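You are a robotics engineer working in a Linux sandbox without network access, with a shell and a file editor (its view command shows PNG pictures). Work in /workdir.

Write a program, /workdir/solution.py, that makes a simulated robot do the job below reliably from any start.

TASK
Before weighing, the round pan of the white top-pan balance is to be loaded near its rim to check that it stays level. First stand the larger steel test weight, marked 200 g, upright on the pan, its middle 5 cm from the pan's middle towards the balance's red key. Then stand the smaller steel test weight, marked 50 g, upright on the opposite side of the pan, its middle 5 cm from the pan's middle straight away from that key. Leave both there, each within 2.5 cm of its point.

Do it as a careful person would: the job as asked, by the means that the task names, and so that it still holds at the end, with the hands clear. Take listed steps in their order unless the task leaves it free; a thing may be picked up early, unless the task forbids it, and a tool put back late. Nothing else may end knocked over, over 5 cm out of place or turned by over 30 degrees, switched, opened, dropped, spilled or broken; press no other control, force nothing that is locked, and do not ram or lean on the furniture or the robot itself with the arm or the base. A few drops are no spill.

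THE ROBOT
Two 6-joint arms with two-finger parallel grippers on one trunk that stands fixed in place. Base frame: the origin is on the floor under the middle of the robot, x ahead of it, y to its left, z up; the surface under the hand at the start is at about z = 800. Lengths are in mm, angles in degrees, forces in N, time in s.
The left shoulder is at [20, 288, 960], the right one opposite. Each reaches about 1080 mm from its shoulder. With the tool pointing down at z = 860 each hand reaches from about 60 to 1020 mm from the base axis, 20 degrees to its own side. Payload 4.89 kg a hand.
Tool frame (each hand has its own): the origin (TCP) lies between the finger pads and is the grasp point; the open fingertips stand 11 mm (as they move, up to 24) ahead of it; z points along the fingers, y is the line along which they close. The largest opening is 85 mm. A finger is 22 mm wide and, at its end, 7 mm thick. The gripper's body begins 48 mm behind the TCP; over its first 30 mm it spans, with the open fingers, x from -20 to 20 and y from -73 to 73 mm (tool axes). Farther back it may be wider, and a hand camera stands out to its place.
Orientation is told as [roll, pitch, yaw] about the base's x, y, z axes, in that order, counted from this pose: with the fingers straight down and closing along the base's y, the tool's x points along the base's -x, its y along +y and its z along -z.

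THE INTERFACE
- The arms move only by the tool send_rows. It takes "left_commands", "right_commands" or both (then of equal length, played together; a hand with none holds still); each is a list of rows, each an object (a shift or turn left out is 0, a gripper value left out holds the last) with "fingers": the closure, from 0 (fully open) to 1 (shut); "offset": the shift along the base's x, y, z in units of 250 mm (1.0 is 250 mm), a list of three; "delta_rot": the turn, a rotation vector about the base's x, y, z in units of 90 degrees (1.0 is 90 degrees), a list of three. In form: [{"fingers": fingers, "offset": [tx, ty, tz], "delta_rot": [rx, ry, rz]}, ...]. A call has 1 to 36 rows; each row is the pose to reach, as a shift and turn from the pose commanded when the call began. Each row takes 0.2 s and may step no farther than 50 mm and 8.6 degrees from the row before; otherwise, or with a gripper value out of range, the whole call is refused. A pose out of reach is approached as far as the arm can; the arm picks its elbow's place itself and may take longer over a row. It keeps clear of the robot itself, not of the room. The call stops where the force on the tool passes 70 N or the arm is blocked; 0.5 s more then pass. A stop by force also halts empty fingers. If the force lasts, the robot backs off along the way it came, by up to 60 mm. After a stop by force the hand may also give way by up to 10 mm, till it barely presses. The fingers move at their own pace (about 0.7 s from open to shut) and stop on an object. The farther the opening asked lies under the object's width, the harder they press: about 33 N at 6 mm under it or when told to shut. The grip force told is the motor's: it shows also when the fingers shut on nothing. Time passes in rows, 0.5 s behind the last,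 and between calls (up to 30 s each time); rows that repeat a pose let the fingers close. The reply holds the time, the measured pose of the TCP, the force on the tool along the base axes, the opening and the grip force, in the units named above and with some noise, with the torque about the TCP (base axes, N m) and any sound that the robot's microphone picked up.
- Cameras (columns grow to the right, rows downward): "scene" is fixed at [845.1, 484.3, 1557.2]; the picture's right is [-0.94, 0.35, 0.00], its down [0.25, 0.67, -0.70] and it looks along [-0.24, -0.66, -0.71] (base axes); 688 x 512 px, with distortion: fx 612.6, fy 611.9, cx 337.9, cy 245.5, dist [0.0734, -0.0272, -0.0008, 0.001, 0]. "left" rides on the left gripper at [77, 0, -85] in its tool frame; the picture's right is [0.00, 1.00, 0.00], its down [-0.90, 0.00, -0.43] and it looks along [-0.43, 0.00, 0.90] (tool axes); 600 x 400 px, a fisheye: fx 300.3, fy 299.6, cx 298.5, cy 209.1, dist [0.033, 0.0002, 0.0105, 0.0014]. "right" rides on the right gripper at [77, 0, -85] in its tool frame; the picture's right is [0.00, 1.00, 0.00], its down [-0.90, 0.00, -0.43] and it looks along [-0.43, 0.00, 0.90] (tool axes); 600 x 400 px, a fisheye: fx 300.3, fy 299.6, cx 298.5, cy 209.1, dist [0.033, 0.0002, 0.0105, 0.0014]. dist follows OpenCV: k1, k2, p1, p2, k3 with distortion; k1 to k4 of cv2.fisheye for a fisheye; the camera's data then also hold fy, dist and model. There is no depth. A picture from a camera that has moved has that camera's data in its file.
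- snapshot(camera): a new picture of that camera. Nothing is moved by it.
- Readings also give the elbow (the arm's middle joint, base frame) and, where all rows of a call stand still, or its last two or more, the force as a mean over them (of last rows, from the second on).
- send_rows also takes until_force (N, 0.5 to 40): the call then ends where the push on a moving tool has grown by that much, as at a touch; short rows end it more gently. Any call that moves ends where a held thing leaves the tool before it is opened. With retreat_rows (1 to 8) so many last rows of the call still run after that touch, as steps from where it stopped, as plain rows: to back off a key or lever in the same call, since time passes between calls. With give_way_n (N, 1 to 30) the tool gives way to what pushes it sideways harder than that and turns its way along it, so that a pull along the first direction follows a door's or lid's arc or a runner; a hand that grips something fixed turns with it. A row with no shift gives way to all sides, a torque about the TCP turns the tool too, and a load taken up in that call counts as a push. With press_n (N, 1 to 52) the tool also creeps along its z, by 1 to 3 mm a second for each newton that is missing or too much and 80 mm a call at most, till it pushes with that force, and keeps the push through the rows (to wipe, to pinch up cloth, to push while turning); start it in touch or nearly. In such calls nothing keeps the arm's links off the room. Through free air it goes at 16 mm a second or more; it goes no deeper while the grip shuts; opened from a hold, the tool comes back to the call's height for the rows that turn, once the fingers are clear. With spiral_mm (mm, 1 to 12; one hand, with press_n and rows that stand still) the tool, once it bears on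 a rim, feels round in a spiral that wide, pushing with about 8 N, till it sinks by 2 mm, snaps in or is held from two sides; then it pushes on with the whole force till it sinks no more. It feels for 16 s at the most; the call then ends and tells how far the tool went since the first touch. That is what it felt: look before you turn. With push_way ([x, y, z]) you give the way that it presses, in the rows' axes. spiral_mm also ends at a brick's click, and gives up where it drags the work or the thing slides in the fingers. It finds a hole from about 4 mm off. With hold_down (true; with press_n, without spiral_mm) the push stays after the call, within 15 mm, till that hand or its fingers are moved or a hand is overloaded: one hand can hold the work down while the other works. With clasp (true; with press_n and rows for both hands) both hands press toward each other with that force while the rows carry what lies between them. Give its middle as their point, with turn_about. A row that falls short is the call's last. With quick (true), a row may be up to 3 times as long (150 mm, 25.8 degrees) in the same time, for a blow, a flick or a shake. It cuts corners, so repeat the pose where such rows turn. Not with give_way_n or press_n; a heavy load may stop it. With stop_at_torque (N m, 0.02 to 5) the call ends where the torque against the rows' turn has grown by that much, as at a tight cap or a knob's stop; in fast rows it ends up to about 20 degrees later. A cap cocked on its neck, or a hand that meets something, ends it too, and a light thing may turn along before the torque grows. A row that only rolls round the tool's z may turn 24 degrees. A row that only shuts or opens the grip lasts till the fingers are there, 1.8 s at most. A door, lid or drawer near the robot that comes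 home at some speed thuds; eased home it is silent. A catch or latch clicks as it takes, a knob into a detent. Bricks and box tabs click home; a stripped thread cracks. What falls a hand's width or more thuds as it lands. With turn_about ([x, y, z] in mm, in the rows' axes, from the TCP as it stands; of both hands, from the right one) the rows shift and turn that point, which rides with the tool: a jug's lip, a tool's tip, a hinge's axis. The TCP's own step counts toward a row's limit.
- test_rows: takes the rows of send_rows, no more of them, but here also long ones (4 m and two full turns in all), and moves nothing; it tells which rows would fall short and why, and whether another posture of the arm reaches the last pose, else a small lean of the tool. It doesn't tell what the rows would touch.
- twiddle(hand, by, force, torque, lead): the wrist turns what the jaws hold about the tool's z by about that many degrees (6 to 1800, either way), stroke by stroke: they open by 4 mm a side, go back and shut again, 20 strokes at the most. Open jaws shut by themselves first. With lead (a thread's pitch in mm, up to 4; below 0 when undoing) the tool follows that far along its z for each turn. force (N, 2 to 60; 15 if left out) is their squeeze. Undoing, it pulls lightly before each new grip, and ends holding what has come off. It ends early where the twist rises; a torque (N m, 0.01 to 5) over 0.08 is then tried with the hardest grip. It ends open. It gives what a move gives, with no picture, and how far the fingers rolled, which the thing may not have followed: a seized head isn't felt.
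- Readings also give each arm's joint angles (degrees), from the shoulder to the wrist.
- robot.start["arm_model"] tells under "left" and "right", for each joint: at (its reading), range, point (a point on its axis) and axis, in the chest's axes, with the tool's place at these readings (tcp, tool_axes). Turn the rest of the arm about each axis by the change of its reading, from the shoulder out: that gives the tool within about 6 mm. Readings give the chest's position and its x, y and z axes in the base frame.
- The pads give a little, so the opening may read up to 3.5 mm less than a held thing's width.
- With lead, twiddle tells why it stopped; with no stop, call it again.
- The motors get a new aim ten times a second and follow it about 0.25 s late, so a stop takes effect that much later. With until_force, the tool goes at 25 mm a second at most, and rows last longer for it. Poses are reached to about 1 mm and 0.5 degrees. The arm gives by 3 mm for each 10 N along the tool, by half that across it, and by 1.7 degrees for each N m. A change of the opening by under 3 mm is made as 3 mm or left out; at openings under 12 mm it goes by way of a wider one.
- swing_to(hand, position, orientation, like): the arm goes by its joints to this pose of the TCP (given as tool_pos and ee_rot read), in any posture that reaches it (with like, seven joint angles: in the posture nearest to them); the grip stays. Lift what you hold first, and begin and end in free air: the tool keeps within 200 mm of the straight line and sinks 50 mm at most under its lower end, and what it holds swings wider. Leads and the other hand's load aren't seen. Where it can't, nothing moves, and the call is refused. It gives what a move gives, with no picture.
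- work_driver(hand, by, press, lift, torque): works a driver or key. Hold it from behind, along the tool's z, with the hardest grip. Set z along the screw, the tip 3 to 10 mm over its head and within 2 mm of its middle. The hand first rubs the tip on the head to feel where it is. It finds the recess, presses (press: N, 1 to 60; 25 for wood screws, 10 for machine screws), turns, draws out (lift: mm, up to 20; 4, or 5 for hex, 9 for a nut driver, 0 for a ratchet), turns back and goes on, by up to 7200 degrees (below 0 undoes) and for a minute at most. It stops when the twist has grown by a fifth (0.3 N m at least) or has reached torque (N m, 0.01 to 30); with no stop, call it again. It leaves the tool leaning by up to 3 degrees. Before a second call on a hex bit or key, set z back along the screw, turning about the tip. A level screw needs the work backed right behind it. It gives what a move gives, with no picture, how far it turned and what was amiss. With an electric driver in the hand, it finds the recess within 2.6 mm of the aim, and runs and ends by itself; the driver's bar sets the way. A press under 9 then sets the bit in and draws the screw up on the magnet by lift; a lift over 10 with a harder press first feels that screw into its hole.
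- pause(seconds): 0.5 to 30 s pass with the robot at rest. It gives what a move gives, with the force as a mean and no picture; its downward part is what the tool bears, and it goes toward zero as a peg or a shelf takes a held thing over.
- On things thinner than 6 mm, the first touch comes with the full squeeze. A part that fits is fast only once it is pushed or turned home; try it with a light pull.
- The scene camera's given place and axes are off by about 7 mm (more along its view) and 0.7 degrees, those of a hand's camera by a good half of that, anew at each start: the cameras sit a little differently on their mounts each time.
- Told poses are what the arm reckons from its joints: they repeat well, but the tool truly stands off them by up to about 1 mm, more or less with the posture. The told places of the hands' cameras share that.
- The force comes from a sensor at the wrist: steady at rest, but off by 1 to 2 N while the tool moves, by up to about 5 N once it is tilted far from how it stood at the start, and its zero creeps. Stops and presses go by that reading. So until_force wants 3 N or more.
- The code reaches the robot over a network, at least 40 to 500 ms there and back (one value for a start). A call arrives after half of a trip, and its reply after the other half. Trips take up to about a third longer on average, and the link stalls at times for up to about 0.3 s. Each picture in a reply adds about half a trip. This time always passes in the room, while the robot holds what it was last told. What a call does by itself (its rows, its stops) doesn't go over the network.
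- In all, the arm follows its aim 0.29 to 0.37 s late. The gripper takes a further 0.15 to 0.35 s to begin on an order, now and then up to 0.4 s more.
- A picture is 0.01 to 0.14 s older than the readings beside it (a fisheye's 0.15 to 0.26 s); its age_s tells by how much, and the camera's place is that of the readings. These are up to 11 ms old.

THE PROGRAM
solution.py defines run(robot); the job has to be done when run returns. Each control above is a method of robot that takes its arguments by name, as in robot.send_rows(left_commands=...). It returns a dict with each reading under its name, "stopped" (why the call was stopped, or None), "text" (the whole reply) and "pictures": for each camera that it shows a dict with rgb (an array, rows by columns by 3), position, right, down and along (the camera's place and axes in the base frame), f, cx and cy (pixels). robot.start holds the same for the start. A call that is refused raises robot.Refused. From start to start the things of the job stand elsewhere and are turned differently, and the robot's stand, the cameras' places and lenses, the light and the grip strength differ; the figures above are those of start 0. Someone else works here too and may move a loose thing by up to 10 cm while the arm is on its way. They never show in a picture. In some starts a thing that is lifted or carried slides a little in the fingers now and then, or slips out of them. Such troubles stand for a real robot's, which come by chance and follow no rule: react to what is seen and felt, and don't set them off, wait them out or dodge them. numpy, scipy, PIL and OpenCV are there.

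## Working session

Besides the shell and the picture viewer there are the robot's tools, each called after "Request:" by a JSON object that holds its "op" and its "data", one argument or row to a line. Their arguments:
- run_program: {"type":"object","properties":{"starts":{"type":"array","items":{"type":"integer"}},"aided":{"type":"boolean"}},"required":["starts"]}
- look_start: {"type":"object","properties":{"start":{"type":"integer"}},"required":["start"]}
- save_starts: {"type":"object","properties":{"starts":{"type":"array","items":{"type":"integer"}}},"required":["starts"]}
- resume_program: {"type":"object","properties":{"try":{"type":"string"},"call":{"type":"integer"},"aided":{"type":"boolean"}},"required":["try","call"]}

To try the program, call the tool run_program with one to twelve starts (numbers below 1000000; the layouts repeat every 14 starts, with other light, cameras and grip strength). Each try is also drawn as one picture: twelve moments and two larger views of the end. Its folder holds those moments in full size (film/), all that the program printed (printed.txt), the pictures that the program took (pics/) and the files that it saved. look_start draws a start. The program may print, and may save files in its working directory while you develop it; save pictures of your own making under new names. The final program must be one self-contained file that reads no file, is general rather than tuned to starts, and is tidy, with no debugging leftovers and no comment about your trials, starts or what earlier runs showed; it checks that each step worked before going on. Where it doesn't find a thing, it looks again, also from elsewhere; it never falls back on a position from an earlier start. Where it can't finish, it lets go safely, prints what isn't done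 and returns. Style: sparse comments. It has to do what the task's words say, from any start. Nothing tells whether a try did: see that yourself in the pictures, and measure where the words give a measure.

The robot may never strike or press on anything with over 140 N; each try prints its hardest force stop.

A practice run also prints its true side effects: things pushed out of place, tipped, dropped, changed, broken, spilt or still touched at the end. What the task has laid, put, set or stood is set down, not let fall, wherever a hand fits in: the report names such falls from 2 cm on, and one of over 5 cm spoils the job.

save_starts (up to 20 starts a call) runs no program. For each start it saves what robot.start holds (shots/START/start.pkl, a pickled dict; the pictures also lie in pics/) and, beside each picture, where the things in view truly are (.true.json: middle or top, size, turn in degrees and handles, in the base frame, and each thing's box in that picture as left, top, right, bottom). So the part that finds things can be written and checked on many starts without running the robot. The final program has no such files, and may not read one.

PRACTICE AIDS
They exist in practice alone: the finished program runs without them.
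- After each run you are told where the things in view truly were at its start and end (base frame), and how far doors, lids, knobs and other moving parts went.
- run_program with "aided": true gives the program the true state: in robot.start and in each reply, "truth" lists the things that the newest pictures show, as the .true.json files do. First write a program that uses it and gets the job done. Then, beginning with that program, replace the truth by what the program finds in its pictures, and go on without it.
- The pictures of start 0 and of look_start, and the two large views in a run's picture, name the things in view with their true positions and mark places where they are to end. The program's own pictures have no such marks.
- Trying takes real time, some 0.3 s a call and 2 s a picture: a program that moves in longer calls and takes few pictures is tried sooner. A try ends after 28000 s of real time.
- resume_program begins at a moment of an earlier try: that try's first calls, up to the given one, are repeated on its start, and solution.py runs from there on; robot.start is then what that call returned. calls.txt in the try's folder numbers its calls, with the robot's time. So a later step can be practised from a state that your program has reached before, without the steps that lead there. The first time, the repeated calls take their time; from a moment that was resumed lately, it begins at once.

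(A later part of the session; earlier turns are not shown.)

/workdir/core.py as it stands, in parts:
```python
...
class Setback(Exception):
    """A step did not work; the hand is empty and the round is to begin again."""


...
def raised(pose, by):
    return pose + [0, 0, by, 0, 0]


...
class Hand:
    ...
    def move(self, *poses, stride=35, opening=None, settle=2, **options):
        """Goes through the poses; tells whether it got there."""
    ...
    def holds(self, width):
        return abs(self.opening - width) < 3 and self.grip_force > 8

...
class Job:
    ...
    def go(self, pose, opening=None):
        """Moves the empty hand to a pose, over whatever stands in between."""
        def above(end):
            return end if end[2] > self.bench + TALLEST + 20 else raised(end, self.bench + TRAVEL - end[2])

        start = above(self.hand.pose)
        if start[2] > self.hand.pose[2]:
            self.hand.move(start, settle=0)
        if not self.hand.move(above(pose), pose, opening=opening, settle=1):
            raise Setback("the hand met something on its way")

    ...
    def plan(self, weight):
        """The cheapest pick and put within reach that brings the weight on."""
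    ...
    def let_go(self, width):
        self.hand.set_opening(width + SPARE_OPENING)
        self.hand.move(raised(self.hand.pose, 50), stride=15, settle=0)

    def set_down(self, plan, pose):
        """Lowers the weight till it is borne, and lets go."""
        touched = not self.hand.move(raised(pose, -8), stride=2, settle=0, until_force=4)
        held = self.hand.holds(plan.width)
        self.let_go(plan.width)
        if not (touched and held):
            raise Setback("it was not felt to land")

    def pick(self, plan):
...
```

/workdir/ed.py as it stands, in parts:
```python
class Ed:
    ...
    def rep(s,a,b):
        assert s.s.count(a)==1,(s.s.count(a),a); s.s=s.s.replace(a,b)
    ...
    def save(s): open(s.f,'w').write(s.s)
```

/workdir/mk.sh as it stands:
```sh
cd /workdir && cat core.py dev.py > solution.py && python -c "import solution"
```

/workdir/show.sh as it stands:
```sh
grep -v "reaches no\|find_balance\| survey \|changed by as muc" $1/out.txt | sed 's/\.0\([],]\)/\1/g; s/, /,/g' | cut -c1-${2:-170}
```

```bash
cd /workdir && sh mk.sh && ls runs
```

```text
002_start0
003_start0
003_start6
004_start1
004_start10
004_start11
004_start12
004_start13
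004_start2
004_start3
004_start4
004_start5
004_start7
004_start8
004_start9
005_start0
006_start11
006_start13
006_start2
006_start3
006_start5
006_start6
006_start8
007_start0
008_start1
008_start12
008_start4
008_start7
008_start9
```

Request:
{"op": "run_program", "data": {
  "starts": [7,10,1],
  "aided": true
}}

```text
start 7: the program ran to its end; ended at 238 s after 224 calls; force stops 0; side effects: none; picture: runs/009_start7/film.png
truly, at the start (base frame, mm): test weight middle [454.0, -143.0, 822.0], turned -114.0 degrees; top pan balance pan top [870.0, 0.0, 872.0], turned -90.0 degrees; test weight middle [627.0, -278.0, 814.0], turned 105.0 degrees; mortar middle [660.0, 170.0, 832.0], turned -90.0 degrees; glass beaker middle [695.0, -320.0, 836.0], turned -90.0 degrees; glass beaker middle [695.0, -410.0, 836.0], turned -90.0 degrees; top pan balance power key middle [711.0, 65.0, 839.0], slid to -0.0 (shut 0.0, open 3.0); sample bottle cap middle [685.0, -140.0, 897.0], turned -90.0 degrees; glass beaker middle [695.0, -230.0, 836.0], turned -90.0 degrees; acidity meter electrode holder middle [854.0, -383.0, 1052.0], slid to 0.1 (shut 0.0, open 110.0); top pan balance tare key middle [711.0, 0.0, 839.0], slid to -0.0 (shut 0.0, open 3.0); glass beaker middle [710.0, -500.0, 847.0], turned -90.0 degrees; sample bottle middle [685.0, -140.0, 851.0], turned -90.0 degrees; acidity meter cal key middle [792.0, -290.0, 842.0], slid to -0.0 (shut 0.0, open 3.0); top pan balance cal key middle [711.0, -65.0, 839.0], slid to -0.0 (shut 0.0, open 3.0); acidity meter read key middle [792.0, -250.0, 842.0], slid to -0.0 (shut 0.0, open 3.0)
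truly, at the end (base frame, mm): test weight middle [824.0, 18.0, 894.0], turned -120.0 degrees; top pan balance pan top [870.0, 0.0, 872.0], turned -90.0 degrees; test weight middle [916.0, -20.0, 886.0], turned 91.0 degrees; mortar middle [660.0, 170.0, 832.0], turned -90.0 degrees; pestle middle [603.0, 330.0, 817.0], turned -82.0 degrees; top pan balance power key middle [711.0, 65.0, 839.0], slid to -0.0 (shut 0.0, open 3.0); top pan balance tare key middle [711.0, 0.0, 839.0], slid to -0.0 (shut 0.0, open 3.0); tag printer print key middle [790.0, 285.0, 890.0], slid to -0.0 (shut 0.0, open 3.0); top pan balance cal key middle [711.0, -65.0, 839.0], slid to -0.0 (shut 0.0, open 3.0); sample bottle cap middle [685.0, -140.0, 897.0], turned -90.0 degrees; lab towel middle [486.0, 467.0, 801.0], its own corners [[392.0, 607.0, 802.0], [398.0, 331.0, 802.0], [572.0, 330.0, 801.0], [565.0, 606.0, 801.0]], 100% lying open; tag printer power key middle [790.0, 360.0, 890.0], slid to -0.0 (shut 0.0, open 3.0); sample bottle middle [685.0, -140.0, 851.0], turned -90.0 degrees; top pan balance middle [830.0, 0.0, 836.0], turned -90.0 degrees
truly, parts that move: top pan balance power key slides from 0 (shut) to 3 (open) mm: -0 at the start, -0 to -0 on the way, -0 at the end; acidity meter electrode holder slides from 0 (shut) to 110 (open) mm: 0.1 at the start, 0.1 to 0.1 on the way, 0.1 at the end; top pan balance tare key slides from 0 (shut) to 3 (open) mm: -0 at the start, -0 to -0 on the way, -0 at the end; acidity meter cal key slides from 0 (shut) to 3 (open) mm: -0 at the start, -0 to -0 on the way, -0 at the end; top pan balance cal key slides from 0 (shut) to 3 (open) mm: -0 at the start, -0 to -0 on the way, -0 at the end; acidity meter read key slides from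 0 (shut) to 3 (open) mm: -0 at the start, -0 to -0 on the way, -0 at the end; tag printer print key slides from 0 (shut) to 3 (open) mm: -0 at the start, -0 to -0 on the way, -0 at the end; tag printer power key slides from 0 (shut) to 3 (open) mm: -0 at the start, -0 to -0 on the way, -0 at the end
Both weights stand at their points on the pan.

start 10: the program ran to its end; ended at 322 s after 225 calls; force stops 0; side effects: none; picture: runs/009_start10/film.png
truly, at the start (base frame, mm): test weight middle [559.0, -173.0, 822.0], turned -5.0 degrees; top pan balance pan top [920.0, 50.0, 872.0], turned -90.0 degrees; test weight middle [463.0, -311.0, 814.0], turned -94.0 degrees; glass beaker middle [745.0, -270.0, 836.0], turned -90.0 degrees; glass beaker middle [745.0, -360.0, 836.0], turned -90.0 degrees; acidity meter electrode holder middle [904.0, -333.0, 1052.0], slid to 0.1 (shut 0.0, open 110.0); sample bottle cap middle [735.0, -90.0, 897.0], turned -90.0 degrees; glass beaker middle [745.0, -180.0, 836.0], turned -90.0 degrees; glass beaker middle [760.0, -450.0, 847.0], turned -90.0 degrees; acidity meter cal key middle [842.0, -240.0, 842.0], slid to -0.0 (shut 0.0, open 3.0); top pan balance power key middle [761.0, 115.0, 839.0], slid to -0.0 (shut 0.0, open 3.0); top pan balance tare key middle [761.0, 50.0, 839.0], slid to -0.0 (shut 0.0, open 3.0); sample bottle middle [735.0, -90.0, 851.0], turned -90.0 degrees; mortar middle [710.0, 220.0, 832.0], turned -90.0 degrees; acidity meter read key middle [842.0, -200.0, 842.0], slid to -0.0 (shut 0.0, open 3.0); hotplate stirrer heat dial middle [765.0, -545.0, 860.0], turned to 0.0 degrees (shut 0.0, open 240.0)
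truly, at the end (base frame, mm): test weight middle [874.0, 66.0, 894.0], turned -10.0 degrees; top pan balance pan top [920.0, 50.0, 872.0], turned -90.0 degrees; test weight middle [967.0, 30.0, 886.0], turned -104.0 degrees; mortar middle [710.0, 220.0, 832.0], turned -90.0 degrees; top pan balance power key middle [761.0, 115.0, 839.0], slid to -0.0 (shut 0.0, open 3.0); top pan balance tare key middle [761.0, 50.0, 839.0], slid to -0.0 (shut 0.0, open 3.0); pestle middle [653.0, 380.0, 817.0], turned -82.0 degrees; sample bottle cap middle [735.0, -90.0, 897.0], turned -90.0 degrees; top pan balance cal key middle [761.0, -15.0, 839.0], slid to -0.0 (shut 0.0, open 3.0); sample bottle middle [735.0, -90.0, 851.0], turned -90.0 degrees; tag printer print key middle [840.0, 335.0, 890.0], slid to -0.0 (shut 0.0, open 3.0); lab towel middle [536.0, 517.0, 801.0], its own corners [[442.0, 657.0, 802.0], [448.0, 381.0, 802.0], [622.0, 380.0, 801.0], [615.0, 656.0, 801.0]], 100% lying open
truly, parts that move: acidity meter electrode holder slides from 0 (shut) to 110 (open) mm: 0.1 at the start, 0.1 to 0.1 on the way, 0.1 at the end; acidity meter cal key slides from 0 (shut) to 3 (open) mm: -0 at the start, -0 to -0 on the way, -0 at the end; top pan balance power key slides from 0 (shut) to 3 (open) mm: -0 at the start, -0 to -0 on the way, -0 at the end; top pan balance tare key slides from 0 (shut) to 3 (open) mm: -0 at the start, -0 to -0 on the way, -0 at the end; acidity meter read key slides from 0 (shut) to 3 (open) mm: -0 at the start, -0 to -0 on the way, -0 at the end; hotplate stirrer heat dial turns from 0 (shut) to 240 (open) degrees: 0 at the start, 0 to 0 on the way, 0 at the end; top pan balance cal key slides from 0 (shut) to 3 (open) mm: -0 at the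 start, -0 to -0 on the way, -0 at the end; tag printer print key slides from 0 (shut) to 3 (open) mm: -0 at the start, -0 to -0 on the way, -0 at the end
Both weights stand at their points on the pan.

start 1: the program ran to its end; ended at 1097 s after 985 calls; force stops 0; side effects: none; picture: runs/009_start1/film.png
truly, at the start (base frame, mm): test weight middle [419.0, -99.0, 822.0], turned 172.0 degrees; top pan balance pan top [820.0, 50.0, 872.0], turned -90.0 degrees; test weight middle [372.0, 41.0, 814.0], turned -37.0 degrees; sample bottle cap middle [635.0, -90.0, 897.0], turned -90.0 degrees; glass beaker middle [645.0, -180.0, 836.0], turned -90.0 degrees; acidity meter electrode holder middle [804.0, -333.0, 1052.0], slid to 0.1 (shut 0.0, open 110.0); sample bottle middle [635.0, -90.0, 851.0], turned -90.0 degrees; glass beaker middle [645.0, -270.0, 836.0], turned -90.0 degrees; acidity meter read key middle [742.0, -200.0, 842.0], slid to -0.0 (shut 0.0, open 3.0); acidity meter power key middle [742.0, -160.0, 842.0], slid to -0.0 (shut 0.0, open 3.0); acidity meter cal key middle [742.0, -240.0, 842.0], slid to -0.0 (shut 0.0, open 3.0); top pan balance cal key middle [661.0, -15.0, 839.0], slid to -0.0 (shut 0.0, open 3.0); glass beaker middle [645.0, -360.0, 836.0], turned -90.0 degrees; mortar middle [610.0, 220.0, 832.0], turned -90.0 degrees; pestle middle [553.0, 380.0, 817.0], turned -82.0 degrees; tag printer print key middle [740.0, 335.0, 890.0], slid to -0.0 (shut 0.0, open 3.0)
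truly, at the end (base frame, mm): test weight middle [775.0, 68.0, 894.0], turned 164.0 degrees; top pan balance pan top [820.0, 50.0, 872.0], turned -90.0 degrees; test weight middle [866.0, 29.0, 886.0], turned 93.0 degrees; mortar middle [610.0, 220.0, 832.0], turned -90.0 degrees; top pan balance power key middle [661.0, 115.0, 839.0], slid to -0.0 (shut 0.0, open 3.0); top pan balance tare key middle [661.0, 50.0, 839.0], slid to -0.0 (shut 0.0, open 3.0); sample bottle cap middle [635.0, -90.0, 897.0], turned -90.0 degrees; top pan balance cal key middle [661.0, -15.0, 839.0], slid to -0.0 (shut 0.0, open 3.0); pestle middle [553.0, 380.0, 817.0], turned -82.0 degrees; sample bottle middle [635.0, -90.0, 851.0], turned -90.0 degrees; tag printer print key middle [740.0, 335.0, 890.0], slid to -0.0 (shut 0.0, open 3.0); top pan balance middle [780.0, 50.0, 836.0], turned -90.0 degrees; tag printer power key middle [740.0, 410.0, 890.0], slid to -0.0 (shut 0.0, open 3.0); glass beaker middle [645.0, -180.0, 836.0], turned -90.0 degrees; burette stopcock middle [720.0, -895.0, 1000.0], turned to 0.0 degrees (shut 0.0, open 90.0); tag printer lid middle [835.0, 370.0, 921.0], turned to -0.0 degrees (shut 0.0, open 100.0)
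truly, parts that move: acidity meter electrode holder slides from 0 (shut) to 110 (open) mm: 0.1 at the start, 0.1 to 0.1 on the way, 0.1 at the end; acidity meter read key slides from 0 (shut) to 3 (open) mm: -0 at the start, -0 to -0 on the way, -0 at the end; acidity meter power key slides from 0 (shut) to 3 (open) mm: -0 at the start, -0 to -0 on the way, -0 at the end; acidity meter cal key slides from 0 (shut) to 3 (open) mm: -0 at the start, -0 to -0 on the way, -0 at the end; top pan balance cal key slides from 0 (shut) to 3 (open) mm: -0 at the start, -0 to -0 on the way, -0 at the end; tag printer print key slides from 0 (shut) to 3 (open) mm: -0 at the start, -0 to -0 on the way, -0 at the end; top pan balance power key slides from 0 (shut) to 3 (open) mm: -0 at the start, -0 to -0 on the way, -0 at the end; tag printer power key slides from 0 (shut) to 3 (open) mm: -0 at the start, -0 to -0 on the way, -0 at the end
The 50 g weight: it slipped out of the fingers. Looking again.
The 50 g weight: it slipped out of the fingers. Looking again.
The 50 g weight: it slipped out of the fingers. Looking again.
The 50 g weight: it slipped out of the fingers. Looking again.
The 50 g weight: it slipped out of the fingers. Looking again.
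The 50 g weight: it slipped out of the fingers. Looking again.
Both weights stand at their points on the pan.
```

```bash
cd /workdir && for s in 7 10 1; do echo == $s; sh show.sh runs/009_start$s; done
```

```text
== 7
   51 calibrate [-0.1,2,2.8,-0,0.2,0.3] 799.2 
   67 check_pan  rej u0.15 l0.14 T:31@[454,-143,822]/0 19@[627,-278,814]/0  
   87 inspect [456,-143]: 200 g [456.2,-143.7] z799.2 up s0.42 rej u0.00 l0.00 T:31@[454,-143,822]/0 19@[627,-278,814]/0 
   87 plan grip [453,-145,828,15,30] tight 0 put [822,17,900,9,30] tight 0 -> 200 g [825,18] z871.2 up s0.00 
   87 route n20 z[50,50,50,50,50,50,50] | n14 z[50,92,110,122,122] 
   94 is_there True 200 g [453.6,-143.7] z799.2 up s0.41 T:31@[454,-143,822]/0 19@[627,-278,814]/0 
  105 carry tcp [647,33,849] T:31@[649,34,844]/0 19@[627,-278,814]/0 
  110 carry tcp [821,18,921] T:31@[823,18,916]/0 19@[627,-278,814]/0 
  117 transfer ok T:31@[824,18,894]/0 19@[627,-278,814]/0 
  129 check_pan 200 g [823.4,16.3] z871.2 up s0.37 rej u0.15 l0.14 T:31@[824,18,894]/0 19@[627,-278,814]/0  
  187 inspect [629,-279]: 50 g [628.8,-279.3] z799.2 up s0.39 rej u0.00 l0.12 T:31@[824,18,894]/0 19@[627,-278,814]/0 
  187 plan grip [625,-280,828,15,30] tight 0 put [914,-21,900,10,30] tight 0 -> 50 g [917.2,-20.3] z871.2 up s0.00 
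  187 route n20 z[51,51,51,51,51,51,51] | n20 z[51,90,111,123,123,123,123] 
  194 is_there True 50 g [629.3,-279.1] z799.2 up s0.44 T:31@[824,18,894]/0 19@[627,-278,814]/0 
  205 carry tcp [646,-32,850] T:31@[824,18,894]/0 19@[648,-32,836]/1 
  212 carry tcp [913,-20,922] T:31@[824,18,894]/0 19@[915,-20,908]/1 
  220 transfer ok T:31@[824,18,894]/0 19@[916,-20,886]/0 
  232 check_pan 200 g [823.3,16.5] z871.2 up s0.37; 50 g [917,-21.8] z871.2 up s0.36 rej u0.15 l0.13 T:31@[824,18,894]/0 19@[916,-20,886]/0  
  238 END  T:31@[824,18,894]/0 19@[916,-20,886]/0
== 10
   73 calibrate [4.1,3.8,-1.1,-0,-0.1,-0.3] 800.0 
   95 check_pan  rej u0.15 l0.14 T:31@[559,-173,822]/0 19@[463,-311,814]/0  
  120 inspect [560,-174]: 200 g [560.6,-174.2] z800.0 up s0.39 rej u0.00 l0.00 T:31@[559,-173,822]/0 19@[463,-311,814]/0 
  120 plan grip [557,-175,829,15,30] tight 0 put [871,67,900,10,30] tight 0 -> 200 g [874.3,67.2] z871.0 up s0.00 
  120 route n22 z[50,50,50,50,50,50,50,50] | n14 z[50,91,109,121,121] 
  129 is_there True 200 g [560,-175.3] z800.0 up s0.35 T:31@[559,-173,822]/0 19@[463,-311,814]/0 
  142 carry tcp [696,81,850] T:31@[698,81,844]/0 19@[463,-311,814]/0 
  148 carry tcp [871,67,921] T:31@[874,68,915]/1 19@[463,-311,814]/0 
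  156 transfer ok T:31@[874,66,894]/0 19@[463,-311,814]/0 
  174 check_pan 200 g [873.3,64.1] z871.0 up s0.38 rej u0.15 l0.13 T:31@[874,66,894]/0 19@[463,-311,814]/0  (3s)
  257 inspect [465,-313]: 50 g [464,-312.7] z800.0 up s0.42 rej u0.00 l0.00 T:31@[874,66,894]/0 19@[463,-311,814]/0 
  257 plan grip [461,-314,829,15,30] tight 0 put [963,29,900,10,30] tight 0 -> 50 g [967,29.4] z871.0 up s0.00 
  257 route n30 z[51,51,51,51,51,51,51,51,51,51] | n20 z[51,89,110,122,122,122,122] 
  266 is_there True 50 g [463.8,-312.7] z800.0 up s0.37 T:31@[874,66,894]/0 19@[463,-311,814]/0 
  281 carry tcp [696,16,851] T:31@[874,66,894]/0 19@[699,17,836]/0 
  289 carry tcp [963,29,921] T:31@[874,66,894]/0 19@[966,29,906]/0 
  296 transfer ok T:31@[874,66,894]/0 19@[967,30,886]/0 
  315 check_pan 200 g [875.6,65.6] z871.0 up s0.38; 50 g [967.7,27.6] z871.0 up s0.28 rej u0.15 l0.13 T:31@[874,66,894]/0 19@[967,30,886]/0  
  321 END  T:31@[874,66,894]/0 19@[967,30,886]/0
== 1
   58 calibrate [2.4,-0.9,4,-0.1,0,0.2] 800.4 
   75 check_pan  rej u0.15 l0.13 T:31@[419,-99,822]/0 19@[372,41,814]/0  
   97 inspect [418,-99]: 200 g [417.7,-98.9] z800.4 up s0.44 rej u0.00 l0.00 T:31@[419,-99,822]/0 19@[372,41,814]/0 
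   97 plan grip [414,-100,829,15,30] tight 0 put [770,67,900,10,30] tight 0 -> 200 g [773.2,67.6] z871.4 up s0.00 
   97 route n20 z[50,50,50,50,50,50,50] | n14 z[50,91,109,121,121] 
  104 is_there True 200 g [418.8,-100.3] z800.4 up s0.44 T:31@[419,-99,822]/0 19@[372,41,814]/0 
  114 carry tcp [594,81,850] T:31@[599,82,843]/1 19@[372,41,814]/0 
  120 carry tcp [770,68,922] T:31@[774,68,914]/0 19@[372,41,814]/0 
  128 transfer ok T:31@[775,68,894]/0 19@[372,41,814]/0 
  142 check_pan 200 g [772.4,66.2] z871.4 up s0.39 rej u0.15 l0.12 T:31@[775,68,894]/0 19@[372,41,814]/0  
  211 inspect [372,41]: 50 g [371.1,39.9] z800.4 up s0.39 rej u0.00 l0.00 T:31@[775,68,894]/0 19@[372,41,814]/0 
  211 plan grip [368,39,829,15,30] tight 0 put [862,29,900,10,30] tight 0 -> 50 g [865.4,29.5] z871.4 up s0.00 
  211 route n18 z[51,51,51,51,51,51] | n20 z[51,89,110,122,122,122,122] 
  218 is_there True 50 g [370.5,40] z800.4 up s0.33 T:31@[775,68,894]/0 19@[372,41,814]/0 
  228 take STOP stopped in row 13 (left hand): the held thing left the tool; the comma at [503,26,851,12,30] w13.5 F[0.4,-1.6,0.3] 
  232 SETBACK it slipped out of the fingers  T:31@[775,68,894]/0 19@[477,16,814]/0
  247 check_pan 200 g [772.5,66] z871.4 up s0.37 rej u0.15 l0.12 T:31@[775,68,894]/0 19@[477,16,814]/0  
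  316 inspect [477,14]: 50 g [476.4,14.8] z800.4 up s0.40 rej u0.00 l0.00 T:31@[775,68,894]/0 19@[477,16,814]/0 
  316 plan grip [473,14,829,15,30] tight 0 put [862,29,900,10,30] tight 0 -> 50 g [865.5,29.5] z871.4 up s0.00 
  316 route n12 z[51,51,51,51] | n20 z[51,89,110,122,122,122,122] 
  323 is_there True 50 g [477.5,14.8] z800.4 up s0.37 T:31@[775,68,894]/0 19@[477,16,814]/0 
  331 take STOP stopped in row 8 (left hand): the held thing left the tool; the comman at [560,16,851,12,30] w12.7 F[0,-0.9,0.8] 
  335 SETBACK it slipped out of the fingers  T:31@[775,68,894]/0 19@[525,7,814]/0
  350 check_pan 200 g [772.6,65.9] z871.4 up s0.37 rej u0.15 l0.13 T:31@[775,68,894]/0 19@[525,7,814]/0  (3s)
  419 inspect [525,6]: 50 g [524.4,5.3] z800.4 up s0.41 rej u0.00 l0.00 T:31@[775,68,894]/0 19@[525,7,814]/0 
  419 plan grip [521,4,829,15,30] tight 0 put [862,29,900,10,30] tight 0 -> 50 g [865.3,29.6] z871.4 up s0.00 
  419 route n8 z[51,51,51] | n20 z[51,89,110,122,122,122,122] 
  427 is_there True 50 g [525,5.6] z800.4 up s0.33 T:31@[775,68,894]/0 19@[525,7,814]/0 
  436 carry tcp [594,17,852] T:31@[775,68,894]/0 19@[599,18,836]/0 
  442 take STOP stopped in row 19 (left hand): the held thing left the tool; the comma at [836,19,922,10,30] w13.5 F[-0.1,-1.9,1] 
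  445 SETBACK it slipped out of the fingers  T:31@[775,68,894]/0 19@[777,1,882]/90
  459 check_pan 50 g [779.4,3.3] z871.4 knob 210 s0.46; 200 g [772.6,66.3] z871.4 up s0.36 rej u0.14 l0.13 T:31@[775,68,894]/0 19@[777,1,882]/90  
  508 plan grip [764,-6,898,30,50] tight 0 put [515,66,829,105,-40] tight 0 -> 50 g [519.5,49.5] z800.4 up s0.00 
  508 route n33 z[119,119,107,116,76,53,57,60,60,58,54] 
  517 is_there True 50 g [779.1,4] z871.4 knob 210 s0.41 T:31@[775,68,894]/0 19@[777,1,882]/90 
  531 carry tcp [515,66,850] T:31@[775,68,894]/0 19@[519,50,836]/0 
  538 transfer ok T:31@[775,68,894]/0 19@[520,49,814]/0 
  556 check_pan 200 g [772.4,66.4] z871.4 up s0.37 rej u0.14 l0.13 T:31@[775,68,894]/0 19@[520,49,814]/0  
  623 inspect [520,49]: 50 g [518.8,47.9] z800.4 up s0.38 rej u0.00 l0.00 T:31@[775,68,894]/0 19@[520,49,814]/0 
  623 plan grip [515,47,829,15,30] tight 0 put [862,29,900,10,30] tight 0 -> 50 g [865.4,29.7] z871.4 up s0.00 
  623 route n8 z[51,51,51] | n20 z[51,89,110,122,122,122,122] 
  630 is_there True 50 g [520.7,48] z800.4 up s0.34 T:31@[775,68,894]/0 19@[520,49,814]/0 
  638 take STOP stopped in row 6 (left hand): the held thing left the tool; the comman at [559,31,851,12,30] w13.3 F[-0.6,-1.4,1.6] 
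  642 SETBACK it slipped out of the fingers  T:31@[775,68,894]/0 19@[532,21,810]/90
  657 check_pan 200 g [772.3,66.1] z871.4 up s0.37 rej u0.15 l0.14 T:31@[775,68,894]/0 19@[532,21,810]/90  
  723 inspect [533,24]: 50 g [533.6,23.4] z800.4 knob 240 s0.41 rej u0.00 l0.00 T:31@[775,68,894]/0 19@[532,21,810]/90 
  723 plan grip [525,8,827,60,50] tight 0 put [515,66,829,105,-40] tight 0 -> 50 g [519.5,49.5] z800.4 up s0.00 
  723 route n18 z[48,55,59,60,59,54] 
  732 is_there True 50 g [532,23.7] z800.4 knob 240 s0.33 T:31@[775,68,894]/0 19@[532,21,810]/90 
  739 take STOP stopped in row 4 (left hand): the held thing left the tool; the comman at [492,8,856,68,34] w13.3 F[-0.4,-2.1,1.6] 
  743 SETBACK it slipped out of the fingers  T:31@[775,68,894]/0 19@[530,20,810]/90
  759 check_pan 200 g [772.6,65.9] z871.4 up s0.39 rej u0.13 l0.13 T:31@[775,68,894]/0 19@[530,20,810]/90  
  826 inspect [532,23]: 50 g [532.8,22] z800.4 knob 240 s0.46 rej u0.00 l0.00 T:31@[775,68,894]/0 19@[530,20,810]/90 
  826 plan grip [524,6,827,60,50] tight 0 put [515,66,829,105,-40] tight 0 -> 50 g [519.5,49.5] z800.4 up s0.00 
  826 route n18 z[48,55,59,60,59,54] 
  834 is_there True 50 g [533.3,21] z800.4 knob 240 s0.35 T:31@[775,68,894]/0 19@[530,20,810]/90 
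  842 take STOP stopped in row 6 (left hand): the held thing left the tool; the comman at [489,-10,858,72,26] w13.3 F[-0.1,-1.1,1.6] 
  845 SETBACK it slipped out of the fingers  T:31@[775,68,894]/0 19@[505,-2,810]/90
  861 check_pan 200 g [772.3,66.3] z871.4 up s0.38 rej u0.14 l0.13 T:31@[775,68,894]/0 19@[505,-2,810]/90  
  930 inspect [503,1]: 50 g [501.8,0.6] z800.4 knob 282 s0.39 rej u0.00 l0.00 T:31@[775,68,894]/0 19@[505,-2,810]/90 
  930 plan grip [506,-17,827,102,50] tight 0 put [515,66,829,105,-40] tight 0 -> 50 g [519.5,49.5] z800.4 up s0.00 
  930 route n16 z[48,56,60,60,57,50] 
  941 is_there True 50 g [505.4,0.4] z800.4 knob 282 s0.38 T:31@[775,68,894]/0 19@[505,-2,810]/90 
  950 carry tcp [515,66,851] T:31@[775,68,894]/0 19@[520,49,836]/0 
  958 transfer ok T:31@[775,68,894]/0 19@[520,49,814]/0 
  976 check_pan 200 g [772.3,66.2] z871.4 up s0.38 rej u0.14 l0.13 T:31@[775,68,894]/0 19@[520,49,814]/0  (3s)
 1044 inspect [521,48]: 50 g [518.8,48] z800.4 up s0.39 rej u0.00 l0.00 T:31@[775,68,894]/0 19@[520,49,814]/0 
 1044 plan grip [515,47,829,15,30] tight 0 put [862,29,900,10,30] tight 0 -> 50 g [865.5,29.5] z871.4 up s0.00 
 1044 route n8 z[51,51,51] | n20 z[51,89,110,122,122,122,122] 
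 1053 is_there True 50 g [518.4,47.9] z800.4 up s0.31 T:31@[775,68,894]/0 19@[520,49,814]/0 
 1062 carry tcp [595,17,851] T:31@[775,68,894]/0 19@[600,18,836]/1 
 1070 carry tcp [861,29,922] T:31@[775,68,894]/0 19@[866,30,905]/1 
 1076 transfer ok T:31@[775,68,894]/0 19@[866,29,886]/0 
 1091 check_pan 200 g [772.4,66.2] z871.4 up s0.40; 50 g [866,27.9] z871.4 up s0.31 rej u0.14 l0.15 T:31@[775,68,894]/0 19@[866,29,886]/0  (4s)
 1097 END  T:31@[775,68,894]/0 19@[866,29,886]/0
```

View /workdir/runs/009_start1/film.png

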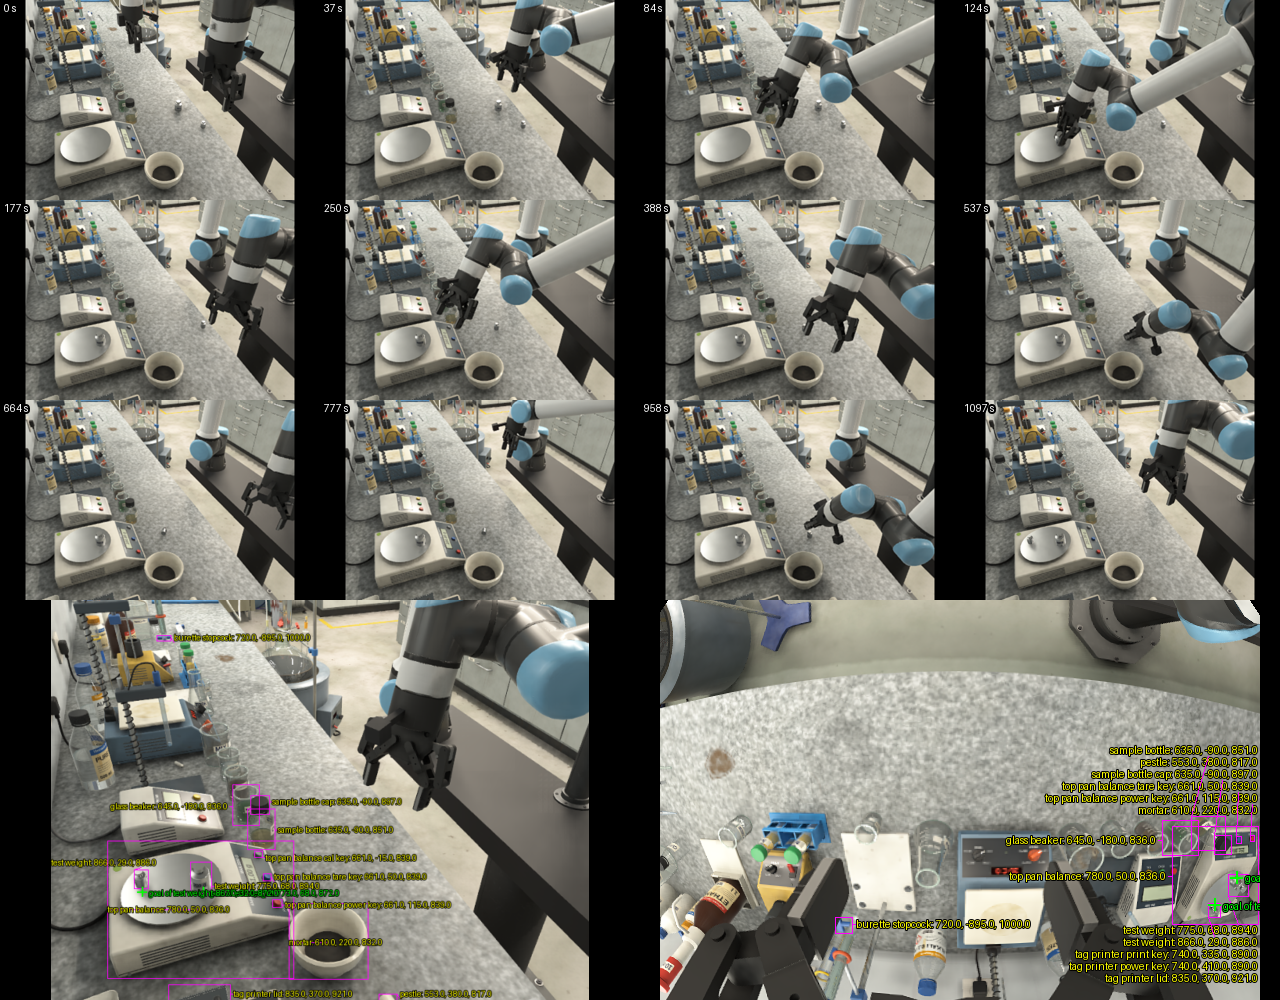

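```bash
cd /workdir; ls runs/009_start1 | head -20; grep -n "" runs/009_start1/calls.txt | sed -n 195,235p | cut -c1-220
```

```text
calls.txt
film
film.png
map_0096.png
map_0210.png
map_0316.png
map_0419.png
map_0508.png
map_0623.png
map_0723.png
map_0825.png
map_0929.png
map_1044.png
out.txt
pics
printed.txt
solution.py
views.pkl
195:195 216.1 s test_rows
196:196 218.4 s send_rows
197:197 218.6 s snapshot
198:198 222.2 s send_rows
199:199 224.6 s send_rows
200:200 227.9 s send_rows
201:201 229.8 s send_rows
202:202 231.5 s send_rows
203:203 231.7 s test_rows
204:204 233.0 s send_rows
205:205 235.4 s send_rows
206:206 235.6 s snapshot
207:207 235.9 s test_rows
208:208 237.8 s send_rows
209:209 238.0 s snapshot
210:210 238.3 s test_rows
211:211 239.9 s send_rows
212:212 240.1 s snapshot
213:213 240.4 s test_rows
214:214 242.1 s send_rows
215:215 242.3 s snapshot
216:216 242.6 s test_rows
217:217 244.5 s send_rows
218:218 244.7 s snapshot
219:219 245.0 s test_rows
220:220 246.8 s send_rows
221:221 247.0 s snapshot
222:222 250.0 s test_rows
223:223 253.7 s send_rows
224:224 253.9 s snapshot
225:225 254.2 s test_rows
226:226 256.2 s send_rows
227:227 256.4 s snapshot
228:228 256.8 s test_rows
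229:229 258.8 s send_rows
230:230 259.0 s snapshot
231:231 259.3 s test_rows
232:232 261.4 s send_rows
233:233 261.6 s snapshot
234:234 261.9 s test_rows
235:235 264.0 s send_rows
```

```bash
cd /workdir && cat ed.py && python - <<'E'
from ed import Ed
e=Ed('core.py')
e.rep('''"""A step did not work; the hand is empty and the round is to begin again."""''','''"""A step did not work, and the round is to begin again."""''')
e.rep('''        start = above(self.hand.pose)
        if start[2] > self.hand.pose[2]:
            self.hand.move(start, settle=0)
        if not self.hand.move(above(pose), pose, opening=opening, settle=1):
''','''        start = above(self.hand.pose)
        risen = start[2] <= self.hand.pose[2] or self.hand.move(start, settle=0)
        if not (risen and self.hand.move(above(pose), pose, opening=opening, settle=1)):
''')
e.rep('''        touched = not self.hand.move(raised(pose, -8), stride=2, settle=0, until_force=4)
        held = self.hand.holds(plan.width)
        self.let_go(plan.width)
        if not (touched and held):
            raise Setback("it was not felt to land")
''','''        if self.hand.move(raised(pose, -8), stride=2, settle=0, until_force=4):
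            raise Setback("nothing was felt under it")
        held = self.hand.holds(plan.width)
        self.let_go(plan.width)
        if not held:
            raise Setback("it slipped out of the fingers")
''')
e.save()
E
sh mk.sh
```

```text
class Ed:
    def __init__(s,f): s.f=f; s.s=open(f).read()
    def rep(s,a,b):
        assert s.s.count(a)==1,(s.s.count(a),a); s.s=s.s.replace(a,b)
    def between(s,a,b,new):
        i=s.s.index(a); j=s.s.index(b,i) if b else len(s.s); s.s=s.s[:i]+new+s.s[j:]
    def save(s): open(s.f,'w').write(s.s)
```

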